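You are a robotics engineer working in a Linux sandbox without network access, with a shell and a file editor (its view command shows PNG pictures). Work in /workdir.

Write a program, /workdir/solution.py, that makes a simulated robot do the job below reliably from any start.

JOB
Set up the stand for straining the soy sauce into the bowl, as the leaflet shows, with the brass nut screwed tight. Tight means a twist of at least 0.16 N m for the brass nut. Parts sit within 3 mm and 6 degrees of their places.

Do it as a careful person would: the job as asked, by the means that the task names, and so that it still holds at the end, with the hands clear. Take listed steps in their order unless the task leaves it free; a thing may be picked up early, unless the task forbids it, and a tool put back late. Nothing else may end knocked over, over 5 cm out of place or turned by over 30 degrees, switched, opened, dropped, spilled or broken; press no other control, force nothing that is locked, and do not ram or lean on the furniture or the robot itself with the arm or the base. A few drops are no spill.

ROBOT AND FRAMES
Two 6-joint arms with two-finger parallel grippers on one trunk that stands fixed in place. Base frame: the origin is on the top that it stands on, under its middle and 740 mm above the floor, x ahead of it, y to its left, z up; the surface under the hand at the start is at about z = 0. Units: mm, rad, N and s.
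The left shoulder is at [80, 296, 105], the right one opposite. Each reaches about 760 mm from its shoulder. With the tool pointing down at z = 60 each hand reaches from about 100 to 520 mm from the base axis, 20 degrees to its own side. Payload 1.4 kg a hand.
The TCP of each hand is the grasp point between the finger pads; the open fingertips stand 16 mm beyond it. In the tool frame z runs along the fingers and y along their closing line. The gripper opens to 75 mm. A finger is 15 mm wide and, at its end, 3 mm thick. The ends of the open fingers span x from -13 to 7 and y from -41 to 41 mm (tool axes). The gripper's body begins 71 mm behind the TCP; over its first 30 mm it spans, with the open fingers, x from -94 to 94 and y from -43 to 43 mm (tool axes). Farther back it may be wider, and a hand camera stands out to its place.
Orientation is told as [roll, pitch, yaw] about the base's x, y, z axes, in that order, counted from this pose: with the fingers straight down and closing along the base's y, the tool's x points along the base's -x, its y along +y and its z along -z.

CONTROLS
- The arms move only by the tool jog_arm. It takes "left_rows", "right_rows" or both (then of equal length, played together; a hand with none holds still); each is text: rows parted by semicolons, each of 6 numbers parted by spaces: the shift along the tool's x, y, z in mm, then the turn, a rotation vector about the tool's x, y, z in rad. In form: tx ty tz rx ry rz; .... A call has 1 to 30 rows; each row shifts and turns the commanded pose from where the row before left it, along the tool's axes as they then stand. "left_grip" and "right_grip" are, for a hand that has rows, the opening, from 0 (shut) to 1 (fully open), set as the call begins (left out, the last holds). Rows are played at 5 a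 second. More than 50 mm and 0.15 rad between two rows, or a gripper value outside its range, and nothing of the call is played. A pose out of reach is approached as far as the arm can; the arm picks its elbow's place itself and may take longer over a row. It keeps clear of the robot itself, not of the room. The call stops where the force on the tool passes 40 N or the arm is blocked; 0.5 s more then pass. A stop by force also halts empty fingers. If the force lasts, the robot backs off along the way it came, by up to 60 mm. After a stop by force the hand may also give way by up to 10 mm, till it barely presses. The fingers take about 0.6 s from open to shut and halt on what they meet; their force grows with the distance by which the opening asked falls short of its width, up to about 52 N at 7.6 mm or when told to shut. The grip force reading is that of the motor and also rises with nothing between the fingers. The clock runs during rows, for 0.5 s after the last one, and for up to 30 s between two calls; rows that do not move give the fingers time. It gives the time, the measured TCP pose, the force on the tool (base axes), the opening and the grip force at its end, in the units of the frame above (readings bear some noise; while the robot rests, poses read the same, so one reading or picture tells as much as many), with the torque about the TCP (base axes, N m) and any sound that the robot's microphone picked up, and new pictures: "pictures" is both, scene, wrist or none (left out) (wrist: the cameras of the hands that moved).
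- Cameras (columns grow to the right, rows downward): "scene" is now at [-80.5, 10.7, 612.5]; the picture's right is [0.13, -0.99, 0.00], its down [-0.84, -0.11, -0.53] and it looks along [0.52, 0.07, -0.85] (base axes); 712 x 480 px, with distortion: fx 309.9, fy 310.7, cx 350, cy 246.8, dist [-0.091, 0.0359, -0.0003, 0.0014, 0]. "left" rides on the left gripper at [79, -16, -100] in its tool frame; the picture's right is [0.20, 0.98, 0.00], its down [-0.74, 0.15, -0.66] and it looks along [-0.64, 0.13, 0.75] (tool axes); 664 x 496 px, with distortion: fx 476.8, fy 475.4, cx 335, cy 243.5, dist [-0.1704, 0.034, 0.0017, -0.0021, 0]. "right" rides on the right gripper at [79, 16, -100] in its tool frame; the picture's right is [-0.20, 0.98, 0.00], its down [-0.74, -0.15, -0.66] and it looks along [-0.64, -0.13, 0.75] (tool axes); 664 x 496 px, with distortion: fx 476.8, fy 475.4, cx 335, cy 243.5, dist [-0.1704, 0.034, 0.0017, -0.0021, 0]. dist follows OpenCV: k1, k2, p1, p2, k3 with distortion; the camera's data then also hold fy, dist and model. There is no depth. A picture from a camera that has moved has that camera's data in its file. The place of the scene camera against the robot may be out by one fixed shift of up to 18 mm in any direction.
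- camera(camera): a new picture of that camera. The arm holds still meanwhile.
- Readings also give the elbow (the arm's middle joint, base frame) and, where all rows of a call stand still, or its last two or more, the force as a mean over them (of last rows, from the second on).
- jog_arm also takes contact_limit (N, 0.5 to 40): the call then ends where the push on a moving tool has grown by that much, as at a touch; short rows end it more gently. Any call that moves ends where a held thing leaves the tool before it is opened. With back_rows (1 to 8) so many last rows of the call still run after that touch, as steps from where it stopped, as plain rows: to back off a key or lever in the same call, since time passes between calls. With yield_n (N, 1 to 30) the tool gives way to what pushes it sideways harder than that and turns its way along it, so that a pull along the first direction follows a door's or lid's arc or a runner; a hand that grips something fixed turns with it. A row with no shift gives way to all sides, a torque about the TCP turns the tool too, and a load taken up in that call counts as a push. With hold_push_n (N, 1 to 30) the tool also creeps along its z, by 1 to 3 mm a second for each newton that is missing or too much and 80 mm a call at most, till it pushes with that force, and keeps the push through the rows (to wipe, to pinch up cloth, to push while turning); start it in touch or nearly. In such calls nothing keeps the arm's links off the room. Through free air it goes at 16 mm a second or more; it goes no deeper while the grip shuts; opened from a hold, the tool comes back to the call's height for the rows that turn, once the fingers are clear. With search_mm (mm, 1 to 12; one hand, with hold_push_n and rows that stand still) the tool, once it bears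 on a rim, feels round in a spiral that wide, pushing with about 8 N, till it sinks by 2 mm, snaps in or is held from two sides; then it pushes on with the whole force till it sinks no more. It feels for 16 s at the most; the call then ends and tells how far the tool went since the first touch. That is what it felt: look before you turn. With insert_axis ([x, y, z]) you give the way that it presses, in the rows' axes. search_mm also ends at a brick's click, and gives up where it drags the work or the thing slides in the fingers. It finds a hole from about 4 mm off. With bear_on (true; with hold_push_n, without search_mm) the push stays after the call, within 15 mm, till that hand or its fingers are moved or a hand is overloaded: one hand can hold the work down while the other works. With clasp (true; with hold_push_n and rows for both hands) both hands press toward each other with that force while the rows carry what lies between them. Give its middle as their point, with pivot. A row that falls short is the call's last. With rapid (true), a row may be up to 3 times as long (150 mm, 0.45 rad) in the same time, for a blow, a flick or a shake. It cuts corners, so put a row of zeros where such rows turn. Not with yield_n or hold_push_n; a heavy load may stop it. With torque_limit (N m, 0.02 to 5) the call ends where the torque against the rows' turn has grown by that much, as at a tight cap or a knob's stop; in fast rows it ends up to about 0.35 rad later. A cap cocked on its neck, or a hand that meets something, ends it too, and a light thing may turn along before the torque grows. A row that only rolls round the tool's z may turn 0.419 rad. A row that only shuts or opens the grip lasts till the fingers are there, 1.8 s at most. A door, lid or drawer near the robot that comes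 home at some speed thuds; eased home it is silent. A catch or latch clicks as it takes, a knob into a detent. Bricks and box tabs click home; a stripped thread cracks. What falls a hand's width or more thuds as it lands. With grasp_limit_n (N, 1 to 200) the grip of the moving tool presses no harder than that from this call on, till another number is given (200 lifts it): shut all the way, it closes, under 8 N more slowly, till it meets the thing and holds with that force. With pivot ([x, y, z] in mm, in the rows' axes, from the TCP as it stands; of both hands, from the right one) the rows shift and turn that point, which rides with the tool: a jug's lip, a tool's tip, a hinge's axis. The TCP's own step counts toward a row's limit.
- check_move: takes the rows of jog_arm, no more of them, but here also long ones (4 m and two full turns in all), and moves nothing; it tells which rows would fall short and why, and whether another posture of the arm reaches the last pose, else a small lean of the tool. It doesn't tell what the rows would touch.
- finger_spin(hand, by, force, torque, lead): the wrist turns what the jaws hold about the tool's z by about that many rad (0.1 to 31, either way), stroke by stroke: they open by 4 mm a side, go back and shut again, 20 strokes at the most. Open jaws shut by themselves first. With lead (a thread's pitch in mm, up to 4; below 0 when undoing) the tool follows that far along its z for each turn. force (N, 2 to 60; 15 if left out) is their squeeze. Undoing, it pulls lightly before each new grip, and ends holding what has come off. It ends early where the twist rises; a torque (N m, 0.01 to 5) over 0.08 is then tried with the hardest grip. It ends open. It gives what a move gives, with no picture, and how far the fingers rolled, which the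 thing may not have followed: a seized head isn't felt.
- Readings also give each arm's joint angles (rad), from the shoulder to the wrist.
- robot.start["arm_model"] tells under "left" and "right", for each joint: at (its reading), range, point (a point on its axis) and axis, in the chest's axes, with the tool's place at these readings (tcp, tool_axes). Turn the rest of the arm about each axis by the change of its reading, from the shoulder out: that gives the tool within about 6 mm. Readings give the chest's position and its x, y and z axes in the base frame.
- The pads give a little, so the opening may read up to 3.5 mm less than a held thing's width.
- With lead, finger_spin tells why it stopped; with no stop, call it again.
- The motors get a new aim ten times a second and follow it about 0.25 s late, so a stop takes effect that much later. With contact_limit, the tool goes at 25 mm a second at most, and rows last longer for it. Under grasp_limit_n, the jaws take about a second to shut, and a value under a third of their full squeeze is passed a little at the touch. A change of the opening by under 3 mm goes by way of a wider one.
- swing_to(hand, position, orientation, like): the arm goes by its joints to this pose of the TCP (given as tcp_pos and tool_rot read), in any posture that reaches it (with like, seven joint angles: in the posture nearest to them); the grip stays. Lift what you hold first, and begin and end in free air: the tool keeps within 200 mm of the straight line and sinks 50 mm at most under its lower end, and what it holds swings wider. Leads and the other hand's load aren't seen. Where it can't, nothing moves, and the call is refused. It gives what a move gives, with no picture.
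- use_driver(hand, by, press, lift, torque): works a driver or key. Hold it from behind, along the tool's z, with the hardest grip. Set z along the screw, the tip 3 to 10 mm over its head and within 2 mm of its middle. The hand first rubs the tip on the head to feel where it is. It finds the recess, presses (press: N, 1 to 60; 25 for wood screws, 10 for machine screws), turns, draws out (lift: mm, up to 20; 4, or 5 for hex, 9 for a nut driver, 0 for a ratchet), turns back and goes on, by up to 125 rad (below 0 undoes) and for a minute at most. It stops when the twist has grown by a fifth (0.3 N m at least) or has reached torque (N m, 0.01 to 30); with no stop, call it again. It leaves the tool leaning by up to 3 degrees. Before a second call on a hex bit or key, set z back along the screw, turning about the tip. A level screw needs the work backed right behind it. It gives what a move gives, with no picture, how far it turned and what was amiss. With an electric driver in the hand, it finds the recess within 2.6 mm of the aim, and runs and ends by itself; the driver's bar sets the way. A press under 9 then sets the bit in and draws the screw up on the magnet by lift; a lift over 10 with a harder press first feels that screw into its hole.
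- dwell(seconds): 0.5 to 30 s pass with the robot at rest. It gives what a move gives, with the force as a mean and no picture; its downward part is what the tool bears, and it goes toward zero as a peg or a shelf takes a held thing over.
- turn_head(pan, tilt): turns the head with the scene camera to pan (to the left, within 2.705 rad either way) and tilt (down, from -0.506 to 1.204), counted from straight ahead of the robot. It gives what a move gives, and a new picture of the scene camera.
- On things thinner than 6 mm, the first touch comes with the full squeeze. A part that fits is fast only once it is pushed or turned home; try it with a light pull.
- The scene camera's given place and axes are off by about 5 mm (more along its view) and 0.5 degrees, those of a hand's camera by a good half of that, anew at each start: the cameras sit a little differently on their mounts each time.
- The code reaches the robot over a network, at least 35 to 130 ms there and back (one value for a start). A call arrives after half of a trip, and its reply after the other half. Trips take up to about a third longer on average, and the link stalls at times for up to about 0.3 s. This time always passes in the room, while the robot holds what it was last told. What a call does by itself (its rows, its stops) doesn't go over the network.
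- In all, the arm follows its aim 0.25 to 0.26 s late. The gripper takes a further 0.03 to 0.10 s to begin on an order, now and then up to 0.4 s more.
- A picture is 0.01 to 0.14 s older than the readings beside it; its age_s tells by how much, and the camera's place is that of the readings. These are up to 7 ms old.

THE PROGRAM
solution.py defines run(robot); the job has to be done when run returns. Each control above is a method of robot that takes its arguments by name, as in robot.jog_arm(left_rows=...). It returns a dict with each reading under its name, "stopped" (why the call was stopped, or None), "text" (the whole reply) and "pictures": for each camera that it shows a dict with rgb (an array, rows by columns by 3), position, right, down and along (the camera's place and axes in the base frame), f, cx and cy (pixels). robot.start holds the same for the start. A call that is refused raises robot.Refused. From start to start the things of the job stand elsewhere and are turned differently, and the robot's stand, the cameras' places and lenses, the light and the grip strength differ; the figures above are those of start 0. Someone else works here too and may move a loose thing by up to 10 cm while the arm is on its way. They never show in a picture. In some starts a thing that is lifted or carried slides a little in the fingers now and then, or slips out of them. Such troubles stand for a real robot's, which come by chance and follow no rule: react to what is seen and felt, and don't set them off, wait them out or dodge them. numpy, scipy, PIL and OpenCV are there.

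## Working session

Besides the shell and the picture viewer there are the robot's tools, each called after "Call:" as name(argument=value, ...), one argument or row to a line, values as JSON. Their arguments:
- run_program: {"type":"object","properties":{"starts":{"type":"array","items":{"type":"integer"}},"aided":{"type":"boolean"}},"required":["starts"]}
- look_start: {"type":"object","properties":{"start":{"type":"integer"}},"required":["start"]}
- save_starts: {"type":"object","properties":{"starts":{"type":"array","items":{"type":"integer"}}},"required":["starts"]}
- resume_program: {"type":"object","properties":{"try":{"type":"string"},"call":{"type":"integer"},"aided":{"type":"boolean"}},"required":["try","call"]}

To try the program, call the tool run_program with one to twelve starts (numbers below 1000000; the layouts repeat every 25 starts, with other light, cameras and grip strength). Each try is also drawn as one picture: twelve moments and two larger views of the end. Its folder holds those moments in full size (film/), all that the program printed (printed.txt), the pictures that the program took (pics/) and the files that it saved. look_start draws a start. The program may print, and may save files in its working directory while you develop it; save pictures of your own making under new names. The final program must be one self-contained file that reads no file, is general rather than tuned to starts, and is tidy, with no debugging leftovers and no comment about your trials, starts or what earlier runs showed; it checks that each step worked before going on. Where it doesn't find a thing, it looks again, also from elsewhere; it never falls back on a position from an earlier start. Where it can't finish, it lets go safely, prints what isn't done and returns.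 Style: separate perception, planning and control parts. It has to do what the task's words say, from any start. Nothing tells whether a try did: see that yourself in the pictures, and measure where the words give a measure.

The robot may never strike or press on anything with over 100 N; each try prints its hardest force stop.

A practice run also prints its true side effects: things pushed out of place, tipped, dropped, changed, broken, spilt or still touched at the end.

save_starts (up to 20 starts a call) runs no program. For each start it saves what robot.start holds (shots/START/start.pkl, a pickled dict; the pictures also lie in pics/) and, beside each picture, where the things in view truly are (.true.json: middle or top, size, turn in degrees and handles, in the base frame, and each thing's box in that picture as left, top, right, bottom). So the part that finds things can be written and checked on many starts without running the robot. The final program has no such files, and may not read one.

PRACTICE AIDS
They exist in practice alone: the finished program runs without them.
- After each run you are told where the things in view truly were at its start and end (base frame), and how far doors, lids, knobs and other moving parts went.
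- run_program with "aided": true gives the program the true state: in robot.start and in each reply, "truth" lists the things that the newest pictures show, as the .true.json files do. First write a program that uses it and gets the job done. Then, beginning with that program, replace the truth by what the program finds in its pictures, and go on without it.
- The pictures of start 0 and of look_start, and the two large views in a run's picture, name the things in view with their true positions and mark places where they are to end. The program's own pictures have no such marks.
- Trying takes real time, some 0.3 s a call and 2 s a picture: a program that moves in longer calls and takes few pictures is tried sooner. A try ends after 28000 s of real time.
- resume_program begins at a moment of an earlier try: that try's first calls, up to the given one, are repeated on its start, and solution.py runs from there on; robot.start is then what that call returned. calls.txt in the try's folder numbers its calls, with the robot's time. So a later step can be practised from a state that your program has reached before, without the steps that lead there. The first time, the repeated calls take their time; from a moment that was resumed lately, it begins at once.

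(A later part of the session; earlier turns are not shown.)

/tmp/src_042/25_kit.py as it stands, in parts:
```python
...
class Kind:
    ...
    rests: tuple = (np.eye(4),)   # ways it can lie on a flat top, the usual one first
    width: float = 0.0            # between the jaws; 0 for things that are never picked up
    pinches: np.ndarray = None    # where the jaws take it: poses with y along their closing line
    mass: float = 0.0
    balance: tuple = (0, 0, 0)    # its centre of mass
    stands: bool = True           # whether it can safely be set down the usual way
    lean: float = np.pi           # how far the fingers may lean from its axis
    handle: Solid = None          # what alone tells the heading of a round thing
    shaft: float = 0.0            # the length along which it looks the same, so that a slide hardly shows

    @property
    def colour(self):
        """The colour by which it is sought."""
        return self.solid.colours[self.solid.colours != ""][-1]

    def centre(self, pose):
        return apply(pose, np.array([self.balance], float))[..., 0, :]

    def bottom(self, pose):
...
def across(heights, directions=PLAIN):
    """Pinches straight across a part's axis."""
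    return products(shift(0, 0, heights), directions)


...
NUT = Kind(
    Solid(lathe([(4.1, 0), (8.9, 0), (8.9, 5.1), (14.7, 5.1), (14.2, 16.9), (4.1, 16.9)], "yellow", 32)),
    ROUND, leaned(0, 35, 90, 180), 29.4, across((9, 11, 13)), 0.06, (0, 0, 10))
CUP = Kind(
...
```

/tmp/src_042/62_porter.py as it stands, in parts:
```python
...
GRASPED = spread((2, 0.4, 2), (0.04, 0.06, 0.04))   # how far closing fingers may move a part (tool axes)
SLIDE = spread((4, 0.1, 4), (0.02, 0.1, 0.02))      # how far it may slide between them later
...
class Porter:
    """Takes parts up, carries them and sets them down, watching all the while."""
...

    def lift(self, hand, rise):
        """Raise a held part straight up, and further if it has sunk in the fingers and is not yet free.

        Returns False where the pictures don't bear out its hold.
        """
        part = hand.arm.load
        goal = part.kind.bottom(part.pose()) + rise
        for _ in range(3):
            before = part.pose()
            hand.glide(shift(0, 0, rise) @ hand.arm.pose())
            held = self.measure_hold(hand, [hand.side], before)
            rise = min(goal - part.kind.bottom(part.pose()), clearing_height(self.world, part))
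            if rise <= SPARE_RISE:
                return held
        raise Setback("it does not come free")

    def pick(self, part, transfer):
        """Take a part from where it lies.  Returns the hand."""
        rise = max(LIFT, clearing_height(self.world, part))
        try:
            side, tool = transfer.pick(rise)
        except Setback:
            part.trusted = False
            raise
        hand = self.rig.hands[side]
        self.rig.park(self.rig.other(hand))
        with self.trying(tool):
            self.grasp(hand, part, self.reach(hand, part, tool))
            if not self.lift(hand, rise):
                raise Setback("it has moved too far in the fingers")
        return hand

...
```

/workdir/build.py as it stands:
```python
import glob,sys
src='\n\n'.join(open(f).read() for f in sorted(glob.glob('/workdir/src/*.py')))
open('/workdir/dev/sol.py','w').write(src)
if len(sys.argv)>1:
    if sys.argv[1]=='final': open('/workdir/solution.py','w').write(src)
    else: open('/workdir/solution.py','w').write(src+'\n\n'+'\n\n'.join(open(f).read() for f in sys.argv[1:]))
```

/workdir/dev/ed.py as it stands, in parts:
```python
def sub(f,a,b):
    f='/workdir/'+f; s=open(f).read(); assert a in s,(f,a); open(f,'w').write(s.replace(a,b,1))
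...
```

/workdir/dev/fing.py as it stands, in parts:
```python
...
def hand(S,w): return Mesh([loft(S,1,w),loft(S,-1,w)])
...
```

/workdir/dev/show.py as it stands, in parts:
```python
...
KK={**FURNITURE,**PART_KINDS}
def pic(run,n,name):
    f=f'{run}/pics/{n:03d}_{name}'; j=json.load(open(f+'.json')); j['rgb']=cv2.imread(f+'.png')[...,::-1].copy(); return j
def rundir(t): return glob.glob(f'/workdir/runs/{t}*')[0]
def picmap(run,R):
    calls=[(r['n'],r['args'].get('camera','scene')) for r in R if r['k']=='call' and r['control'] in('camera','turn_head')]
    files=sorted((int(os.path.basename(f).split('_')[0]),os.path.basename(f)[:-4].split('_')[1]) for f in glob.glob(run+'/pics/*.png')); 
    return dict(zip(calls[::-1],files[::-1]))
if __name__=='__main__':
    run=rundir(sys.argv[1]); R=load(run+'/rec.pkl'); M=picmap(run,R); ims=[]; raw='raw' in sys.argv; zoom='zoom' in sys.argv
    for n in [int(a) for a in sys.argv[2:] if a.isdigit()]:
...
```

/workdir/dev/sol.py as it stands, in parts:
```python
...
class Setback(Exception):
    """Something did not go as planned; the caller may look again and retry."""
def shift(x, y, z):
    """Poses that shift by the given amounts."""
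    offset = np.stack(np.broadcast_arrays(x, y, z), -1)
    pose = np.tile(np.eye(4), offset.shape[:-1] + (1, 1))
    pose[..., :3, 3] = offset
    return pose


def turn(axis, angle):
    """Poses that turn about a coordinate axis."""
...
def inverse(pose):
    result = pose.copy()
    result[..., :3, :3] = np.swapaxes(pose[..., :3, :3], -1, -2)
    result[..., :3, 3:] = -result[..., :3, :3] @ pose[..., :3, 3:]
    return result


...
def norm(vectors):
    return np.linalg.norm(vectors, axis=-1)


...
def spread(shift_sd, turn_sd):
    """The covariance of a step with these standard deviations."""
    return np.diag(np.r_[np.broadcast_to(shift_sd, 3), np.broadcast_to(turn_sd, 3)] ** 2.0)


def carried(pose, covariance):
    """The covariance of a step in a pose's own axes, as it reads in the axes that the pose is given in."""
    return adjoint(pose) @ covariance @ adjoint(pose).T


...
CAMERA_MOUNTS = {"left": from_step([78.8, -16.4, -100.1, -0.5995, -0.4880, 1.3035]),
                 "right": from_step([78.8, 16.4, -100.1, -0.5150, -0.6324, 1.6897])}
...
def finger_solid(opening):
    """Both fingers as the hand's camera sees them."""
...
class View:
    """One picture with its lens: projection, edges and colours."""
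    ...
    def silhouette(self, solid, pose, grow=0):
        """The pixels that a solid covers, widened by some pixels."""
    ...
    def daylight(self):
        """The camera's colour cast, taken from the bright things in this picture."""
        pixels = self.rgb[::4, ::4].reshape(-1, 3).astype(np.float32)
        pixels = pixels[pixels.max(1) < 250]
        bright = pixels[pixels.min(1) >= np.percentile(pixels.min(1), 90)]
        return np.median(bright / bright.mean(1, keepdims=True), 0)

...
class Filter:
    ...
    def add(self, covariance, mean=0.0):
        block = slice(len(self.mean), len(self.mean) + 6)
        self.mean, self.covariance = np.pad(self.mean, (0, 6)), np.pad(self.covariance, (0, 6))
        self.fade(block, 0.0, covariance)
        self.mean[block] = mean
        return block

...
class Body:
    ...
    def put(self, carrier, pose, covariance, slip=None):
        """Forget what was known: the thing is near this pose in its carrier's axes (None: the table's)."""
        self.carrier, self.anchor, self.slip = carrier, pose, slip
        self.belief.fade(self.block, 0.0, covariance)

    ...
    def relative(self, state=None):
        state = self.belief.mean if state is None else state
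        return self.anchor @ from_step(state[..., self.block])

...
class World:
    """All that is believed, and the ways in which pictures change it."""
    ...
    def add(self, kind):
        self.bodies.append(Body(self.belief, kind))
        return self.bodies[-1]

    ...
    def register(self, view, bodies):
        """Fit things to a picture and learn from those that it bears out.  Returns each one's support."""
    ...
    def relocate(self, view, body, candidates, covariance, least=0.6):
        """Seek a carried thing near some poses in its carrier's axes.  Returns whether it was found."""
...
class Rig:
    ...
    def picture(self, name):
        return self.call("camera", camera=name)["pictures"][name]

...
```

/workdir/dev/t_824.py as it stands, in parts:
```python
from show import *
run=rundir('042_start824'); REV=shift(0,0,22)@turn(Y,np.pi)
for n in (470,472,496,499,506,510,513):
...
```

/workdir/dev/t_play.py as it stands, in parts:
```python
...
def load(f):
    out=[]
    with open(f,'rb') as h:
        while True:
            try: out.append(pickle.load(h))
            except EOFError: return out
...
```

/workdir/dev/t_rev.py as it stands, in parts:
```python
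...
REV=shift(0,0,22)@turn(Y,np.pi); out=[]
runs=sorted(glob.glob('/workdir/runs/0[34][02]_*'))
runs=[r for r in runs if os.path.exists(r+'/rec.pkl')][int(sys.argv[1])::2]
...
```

```bash
cd /workdir; python3 - <<'EOF'
import sys; sys.path.insert(0,'dev')
from ed import *
sub('src/25_kit.py','''so that a slide hardly shows
''','''so that a slide hardly shows
    reversible: bool = False      # whether it looks much the same end for end
''')
sub('src/25_kit.py','29.4, across((9, 11, 13)), 0.06, (0, 0, 10))','29.4, across((9, 11, 13)), 0.06, (0, 0, 10), reversible=True)')
sub('src/62_porter.py','''    def lift(self, hand, rise):''','''    def tell_ends(self, hand):
        """Try a held part both ways round against a picture.  Returns whether that has set the belief right."""
        part = hand.arm.load
        view, verdict = self.scout.look(hand.side)
        middle = shift(*part.kind.centre(part.relative()))
        both_ways = middle @ turn(Y, np.array([0, np.pi])) @ inverse(middle) @ part.relative()
        return self.world.relocate(view, part, both_ways, part.slip, max(0.65, verdict.get(part, 1.0) + 0.15))

    def lift(self, hand, rise):''')
sub('src/62_porter.py','''            if not self.lift(hand, rise):
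                raise Setback("it has moved too far in the fingers")
''','''            held = self.lift(hand, rise)
            if part.kind.reversible:
                held = self.tell_ends(hand) or held
            if not held:
                raise Setback("it has moved too far in the fingers")
''')
EOF
python3 build.py; cd dev; cat > t_rev2.py <<'EOF'
from show import *
import glob,re,os
def trial(v,cam,tool,opening,others,nut,side):
    out=[]
    for flipped in (False,True):
        W=World(); arm=W.arms[side]; arm.pose=lambda s=None: tool if s is None or np.ndim(s)==1 else np.broadcast_to(tool,(*s.shape[:-1],4,4)); arm.camera=lambda s=None: cam if s is None or np.ndim(s)==1 else np.broadcast_to(cam,(*s.shape[:-1],4,4)); arm.opening=opening
        v.source=arm
        for k,p in others: b=W.add(KK[k]); b.put(None,p,spread(1,.01)); b.trusted=False
        rel=inverse(tool)@nut; mid=shift(*(rel@shift(0,0,11))[:3,3]); true=rel
        if flipped: rel=mid@turn(Y,np.pi)@inverse(mid)@rel
        b=W.add(NUT); b.put(arm,rel,carried(inverse(rel),GRASPED),carried(inverse(rel),SLIDE)); b.trusted=True; arm.load=b
        class Sc:
            rig=None; world=W; things={}
            def look(s,n): r=W.register(v,[b]); out.append(round(r.get(b,-1),2)); return v,r
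        class H: pass
        h=H(); h.arm=arm; h.side=side; P=Porter(Sc())
        P.scout.look(side); r=P.tell_ends(h); out+=[bool(r),round(float(b.relative()[:3,2]@true[:3,2]),2)]
    return out
if sys.argv[1]=='824':
    run=rundir('042_start824')
    for n,a,c in ((496,55,(5,-2,8.6)),(499,55,(5,-2,8.6)),(470,300,(6,-2.5,3))):
        v=View(pic(run,n,'left')); cam=CAMERA_MOUNTS['left']; v.covered|=v.silhouette(finger_solid(28.5),inverse(cam),3); v.covered[415:]=True; v.white=v.daylight()
        print(n,trial(v,cam,np.eye(4),28.5,[],shift(*c)@turn(Y,np.radians(a))@shift(0,0,-11),'left'))
    sys.exit()
runs=[r for r in sorted(glob.glob('/workdir/runs/0[34][02]_*')) if os.path.exists(r+'/rec.pkl')][int(sys.argv[1])::2]
for run in runs:
    try: R=load(run+'/rec.pkl'); M=picmap(run,R)
    except Exception as e: continue
    last={r['pic']:r for r in R if r['k']=='reg' and 'nut' in r['verdict'] and r['pic'][1]!='scene'}
    for key,r in last.items():
        t,o=r['tools'][key[1]]; nut=dict(r['bodies'])['nut']
        if key not in M or not(norm(t[:3,3]-nut[:3,3])<25 and o<33): continue
        v=View(pic(run,*M[key]))
        for s,(tt,oo) in r['tools'].items(): v.covered|=v.silhouette(finger_solid(oo),inverse(r['cam'])@tt,3)
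        v.covered[415:]=True; v.white=v.daylight()
        print(run[-12:],key,trial(v,r['cam'],t,o,[x for x in r['bodies'] if x[0]!='nut'],nut,key[1]),flush=True)
EOF
export OMP_NUM_THREADS=1 OPENBLAS_NUM_THREADS=1; python3 t_rev2.py 824; (timeout 200 python3 t_rev2.py 0 > /tmp/a0.txt 2>&1 &) ; timeout 200 python3 t_rev2.py 1 > /tmp/a1.txt 2>&1; sleep 8; cat /tmp/a0.txt /tmp/a1.txt | sed 's/np.float64//g'
```

```text
496 [np.float64(0.84), np.float64(0.84), False, 1.0, np.float64(0.54), np.float64(0.53), True, 1.0]
499 [np.float64(0.86), np.float64(0.84), False, 1.0, np.float64(0.52), np.float64(0.53), True, 1.0]
470 [np.float64(0.64), np.float64(0.64), False, 1.0, np.float64(0.49), np.float64(0.47), False, -0.99]
040_start701 (383, 'left') [(0.72), (0.73), False, 1.0, (0.52), (0.51), False, -0.99]
040_start701 (385, 'left') [(0.89), (0.88), False, 1.0, (0.52), (0.5), True, 1.0]
040_start701 (393, 'left') [(0.89), (0.86), False, 1.0, (0.55), (0.55), False, -0.99]
040_start701 (396, 'left') [(0.82), (0.8), False, 1.0, (0.57), (0.49), True, 1.0]
040_start701 (399, 'left') [(0.84), (0.81), False, 1.0, (0.55), (0.55), False, -0.99]
040_start701 (402, 'left') [(0.83), (0.82), False, 1.0, (0.55), (0.55), False, -0.99]
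040_start701 (405, 'left') [(0.83), (0.76), False, 1.0, (0.56), (0.55), False, -0.99]
040_start708 (391, 'right') [(0.8), (0.8), False, 1.0, (0.37), (0.37), True, 1.0]
040_start708 (393, 'right') [(0.78), (0.78), False, 1.0, (0.36), (0.36), True, 1.0]
040_start708 (400, 'right') [(0.76), (0.74), False, 1.0, (0.33), (0.33), True, 1.0]
040_start708 (403, 'right') [(0.73), (0.71), False, 1.0, (0.34), (0.34), True, 1.0]
040_start708 (406, 'right') [(0.75), (0.72), False, 1.0, (0.37), (0.37), True, 1.0]
040_start708 (409, 'right') [(0.69), (0.69), False, 1.0, (0.3), (0.3), True, 1.0]
040_start708 (412, 'right') [(0.75), (0.74), False, 1.0, (0.35), (0.35), True, 1.0]
040_start713 (415, 'right') [(0.78), (0.8), False, 1.0, (0.53), (0.55), False, -1.0]
040_start713 (417, 'right') [(0.9), (0.89), False, 1.0, (0.37), (0.37), True, 1.0]
040_start713 (425, 'right') [(0.86), (0.88), False, 1.0, (0.35), (0.35), True, 1.0]
040_start713 (428, 'right') [(0.89), (0.88), False, 1.0, (0.38), (0.38), True, 1.0]
040_start713 (431, 'right') [(0.85), (0.85), False, 1.0, (0.36), (0.36), True, 1.0]
040_start716 (428, 'left') [(0.88), (0.88), False, 1.0, (0.46), (0.42), True, 1.0]
040_start716 (430, 'left') [(0.82), (0.85), False, 1.0, (0.5), (0.38), True, 1.0]
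040_start716 (438, 'left') [(0.83), (0.83), False, 1.0, (0.46), (0.39), False, -0.98]
040_start716 (441, 'left') [(0.85), (0.89), False, 1.0, (0.38), (0.38), True, 1.0]
040_start716 (444, 'left') [(0.85), (0.86), False, 1.0, (0.3), (0.3), True, 1.0]
040_start716 (447, 'left') [(0.86), (0.85), False, 1.0, (0.27), (0.27), True, 1.0]
040_start716 (450, 'left') [(0.75), (0.73), False, 1.0, (0.33), (0.33), True, 1.0]
040_start721 (401, 'right') [(0.88), (0.88), False, 1.0, (0.4), (0.4), True, 1.0]
040_start721 (403, 'right') [(0.86), (0.85), False, 1.0, (0.31), (0.31), True, 1.0]
040_start721 (411, 'right') [(0.89), (0.86), False, 1.0, (0.33), (0.33), True, 1.0]
040_start721 (414, 'right') [(0.86), (0.84), False, 1.0, (0.44), (0.44), True, 1.0]
040_start721 (417, 'right') [(0.78), (0.79), False, 1.0, (0.63), (0.62), False, -1.0]
040_start702 (401, 'left') [(0.85), (0.85), False, 1.0, (0.46), (0.48), True, 1.0]
040_start702 (425, 'right') [(0.8), (0.8), False, 1.0, (0.57), (0.68), False, -1.0]
040_start702 (427, 'right') [(0.82), (0.8), False, 1.0, (0.43), (0.43), True, 1.0]
040_start702 (435, 'right') [(0.8), (0.81), False, 1.0, (0.33), (0.33), True, 1.0]
040_start702 (438, 'right') [(0.8), (0.8), False, 1.0, (0.35), (0.35), True, 1.0]
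040_start702 (441, 'right') [(0.79), (0.79), False, 1.0, (0.34), (0.34), True, 1.0]
040_start702 (444, 'right') [(0.79), (0.79), False, 1.0, (0.36), (0.36), True, 1.0]
040_start702 (447, 'right') [(0.82), (0.81), False, 1.0, (0.34), (0.34), True, 1.0]
040_start707 (412, 'left') [(0.52), (0.51), False, 1.0, (0.56), (0.57), False, -1.0]
040_start707 (414, 'left') [(0.68), (0.68), False, 1.0, (0.57), (0.58), False, -1.0]
040_start707 (421, 'left') [(0.7), (0.7), False, 1.0, (0.59), (0.58), False, -1.0]
040_start707 (424, 'left') [(0.7), (0.7), False, 1.0, (0.58), (0.58), False, -1.0]
040_start707 (427, 'left') [(0.7), (0.69), False, 1.0, (0.58), (0.59), False, -1.0]
040_start714 (373, 'right') [(0.74), (0.75), False, 1.0, (0.38), (0.38), True, 1.0]
040_start714 (375, 'right') [(0.8), (0.82), False, 1.0, (0.42), (0.42), True, 1.0]
040_start714 (383, 'right') [(0.78), (0.77), False, 1.0, (0.4), (0.4), True, 1.0]
040_start714 (386, 'right') [(0.78), (0.77), False, 1.0, (0.5), (0.56), False, -0.98]
040_start714 (389, 'right') [(0.84), (0.84), False, 1.0, (0.39), (0.39), True, 1.0]
040_start714 (392, 'right') [(0.8), (0.79), False, 1.0, (0.55), (0.6), True, 1.0]
040_start719 (366, 'right') [(0.83), (0.83), False, 1.0, (0.5), (0.6), False, -0.98]
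040_start719 (368, 'right') [(0.85), (0.84), False, 1.0, (0.56), (0.64), False, -0.98]
040_start719 (375, 'right') [(0.88), (0.88), False, 1.0, (0.54), (0.53), True, 1.0]
040_start719 (378, 'right') [(0.88), (0.88), False, 1.0, (0.62), (0.61), True, 1.0]
040_start719 (381, 'right') [(0.81), (0.81), False, 1.0, (0.53), (0.52), True, 1.0]
040_start722 (363, 'left') [(0.87), (0.86), False, 1.0, (0.29), (0.29), True, 1.0]
040_start722 (365, 'left') [(0.87), (0.87), False, 1.0, (0.44), (0.44), True, 1.0]
040_start722 (373, 'left') [(0.87), (0.87), False, 1.0, (0.14), (0.14), True, 1.0]
040_start722 (376, 'left') [(0.87), (0.88), False, 1.0, (0.17), (0.17), True, 1.0]
040_start722 (379, 'left') [(0.83), (0.86), False, 1.0, (0.3), (0.3), True, 1.0]
040_start722 (383, 'left') [(0.79), (0.77), False, 1.0, (0.1), (0.1), True, 1.0]
```

```bash
cd /workdir; ls; ls src; diff -r src /tmp/src_042; cmp solution.py dev/final_042.py && echo same
```

```text
build.py
dev
pics
runs
shots
solution.py
src
start0
view
00_head.py
10_geometry.py
20_robot.py
25_kit.py
30_view.py
32_fit.py
34_belief.py
36_world.py
38_find.py
40_room.py
42_plans.py
50_control.py
60_scout.py
62_porter.py
64_fitting.py
66_screwing.py
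70_job.py
diff -r src/25_kit.py /tmp/src_042/25_kit.py
24d23
<     reversible: bool = False      # whether it looks much the same end for end
114c113
<     ROUND, leaned(0, 35, 90, 180), 29.4, across((9, 11, 13)), 0.06, (0, 0, 10), reversible=True)
---
>     ROUND, leaned(0, 35, 90, 180), 29.4, across((9, 11, 13)), 0.06, (0, 0, 10))
diff -r src/62_porter.py /tmp/src_042/62_porter.py
88,95d87
<     def tell_ends(self, hand):
<         """Try a held part both ways round against a picture.  Returns whether that has set the belief right."""
<         part = hand.arm.load
<         view, verdict = self.scout.look(hand.side)
<         middle = shift(*part.kind.centre(part.relative()))
<         both_ways = middle @ turn(Y, np.array([0, np.pi])) @ inverse(middle) @ part.relative()
<         return self.world.relocate(view, part, both_ways, part.slip, max(0.65, verdict.get(part, 1.0) + 0.15))
< 
124,127c116
<             held = self.lift(hand, rise)
<             if part.kind.reversible:
<                 held = self.tell_ends(hand) or held
<             if not held:
---
>             if not self.lift(hand, rise):
same
```

```bash
cd /workdir; python3 build.py final; cp solution.py dev/final_043.py; wc -l solution.py; python3 -c "import solution"; diff solution.py dev/final_042.py; sed -n 60,140p src/62_porter.py
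```

```text
2852 solution.py
468d467
<     reversible: bool = False      # whether it looks much the same end for end
558c557
<     ROUND, leaned(0, 35, 90, 180), 29.4, across((9, 11, 13)), 0.06, (0, 0, 10), reversible=True)
---
>     ROUND, leaned(0, 35, 90, 180), 29.4, across((9, 11, 13)), 0.06, (0, 0, 10))
2382,2389d2380
<     def tell_ends(self, hand):
<         """Try a held part both ways round against a picture.  Returns whether that has set the belief right."""
<         part = hand.arm.load
<         view, verdict = self.scout.look(hand.side)
<         middle = shift(*part.kind.centre(part.relative()))
<         both_ways = middle @ turn(Y, np.array([0, np.pi])) @ inverse(middle) @ part.relative()
<         return self.world.relocate(view, part, both_ways, part.slip, max(0.65, verdict.get(part, 1.0) + 0.15))
< 
2418,2421c2409
<             held = self.lift(hand, rise)
<             if part.kind.reversible:
<                 held = self.tell_ends(hand) or held
<             if not held:
---
>             if not self.lift(hand, rise):
        part.put(carrier, pose if carrier is None else inverse(carrier.pose()) @ pose, resting_spread(part.kind, pose))
        hand.relax()
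        hand.set_opening(opening_for(part.kind))
        with suppress(Setback):
            hand.glide(hand.arm.pose() @ shift(0, 0, -STAND_OFF), 70.0)

    def has_lost(self, hand):
        """Whether the jaws have shut on nothing, or on the post down which their part has slipped."""
        arm, post = hand.arm, self.things["post"]
        on_post = arm.load is not post and norm((inverse(post.pose()) @ arm.pose())[:2, 3]) < 25
        return arm.opening < (narrowest(arm.load.kind) if on_post else EMPTY)

    def measure_hold(self, hand, cameras, left_at=()):
        """Measure anew how a part lies in the fingers.  Returns False where the pictures don't bear it out."""
        part, supports = hand.arm.load, []
        if self.has_lost(hand):
            raise Setback("it has left the fingers")
        part.loosen(0.06)
        for side in cameras:
            view, verdict = self.scout.look(side)
            if part in verdict:
                supports.append(verdict[part])
                convincing = 0.8 if part.kind.shaft and side == hand.side else 0.55
                if verdict[part] < convincing and self.world.relocate(
                        view, part, slid_poses(hand.arm, part, left_at), part.slip, max(0.6, verdict[part] + 0.12)):
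                    supports.append(1.0)
        return max(supports, default=1.0) >= SEEN

    def tell_ends(self, hand):
        """Try a held part both ways round against a picture.  Returns whether that has set the belief right."""
        part = hand.arm.load
        view, verdict = self.scout.look(hand.side)
        middle = shift(*part.kind.centre(part.relative()))
        both_ways = middle @ turn(Y, np.array([0, np.pi])) @ inverse(middle) @ part.relative()
        return self.world.relocate(view, part, both_ways, part.slip, max(0.65, verdict.get(part, 1.0) + 0.15))

    def lift(self, hand, rise):
        """Raise a held part straight up, and further if it has sunk in the fingers and is not yet free.

        Returns False where the pictures don't bear out its hold.
        """
        part = hand.arm.load
        goal = part.kind.bottom(part.pose()) + rise
        for _ in range(3):
            before = part.pose()
            hand.glide(shift(0, 0, rise) @ hand.arm.pose())
            held = self.measure_hold(hand, [hand.side], before)
            rise = min(goal - part.kind.bottom(part.pose()), clearing_height(self.world, part))
            if rise <= SPARE_RISE:
                return held
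        raise Setback("it does not come free")

    def pick(self, part, transfer):
        """Take a part from where it lies.  Returns the hand."""
        rise = max(LIFT, clearing_height(self.world, part))
        try:
            side, tool = transfer.pick(rise)
        except Setback:
            part.trusted = False
            raise
        hand = self.rig.hands[side]
        self.rig.park(self.rig.other(hand))
        with self.trying(tool):
            self.grasp(hand, part, self.reach(hand, part, tool))
            held = self.lift(hand, rise)
            if part.kind.reversible:
                held = self.tell_ends(hand) or held
            if not held:
                raise Setback("it has moved too far in the fingers")
        return hand

    def reach(self, hand, part, tool):
        """Bring the open fingers round a part.  Returns how far it stands off their middle."""
        grip = inverse(part.pose()) @ tool
        hand.set_opening(opening_for(part.kind))
        self.rig.go(hand, hand.arm.posture_for(tool @ shift(0, 0, -STAND_OFF)))
        for back in (20.0, 0.0, 0.0):
            before = part.pose()
            if self.scout.look(hand.side)[1].get(part, 1.0) < BELIED or norm((part.pose() - before)[:3, 3]) > 10:
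                part.trusted = False
                raise Setback("it is not where it was")
```

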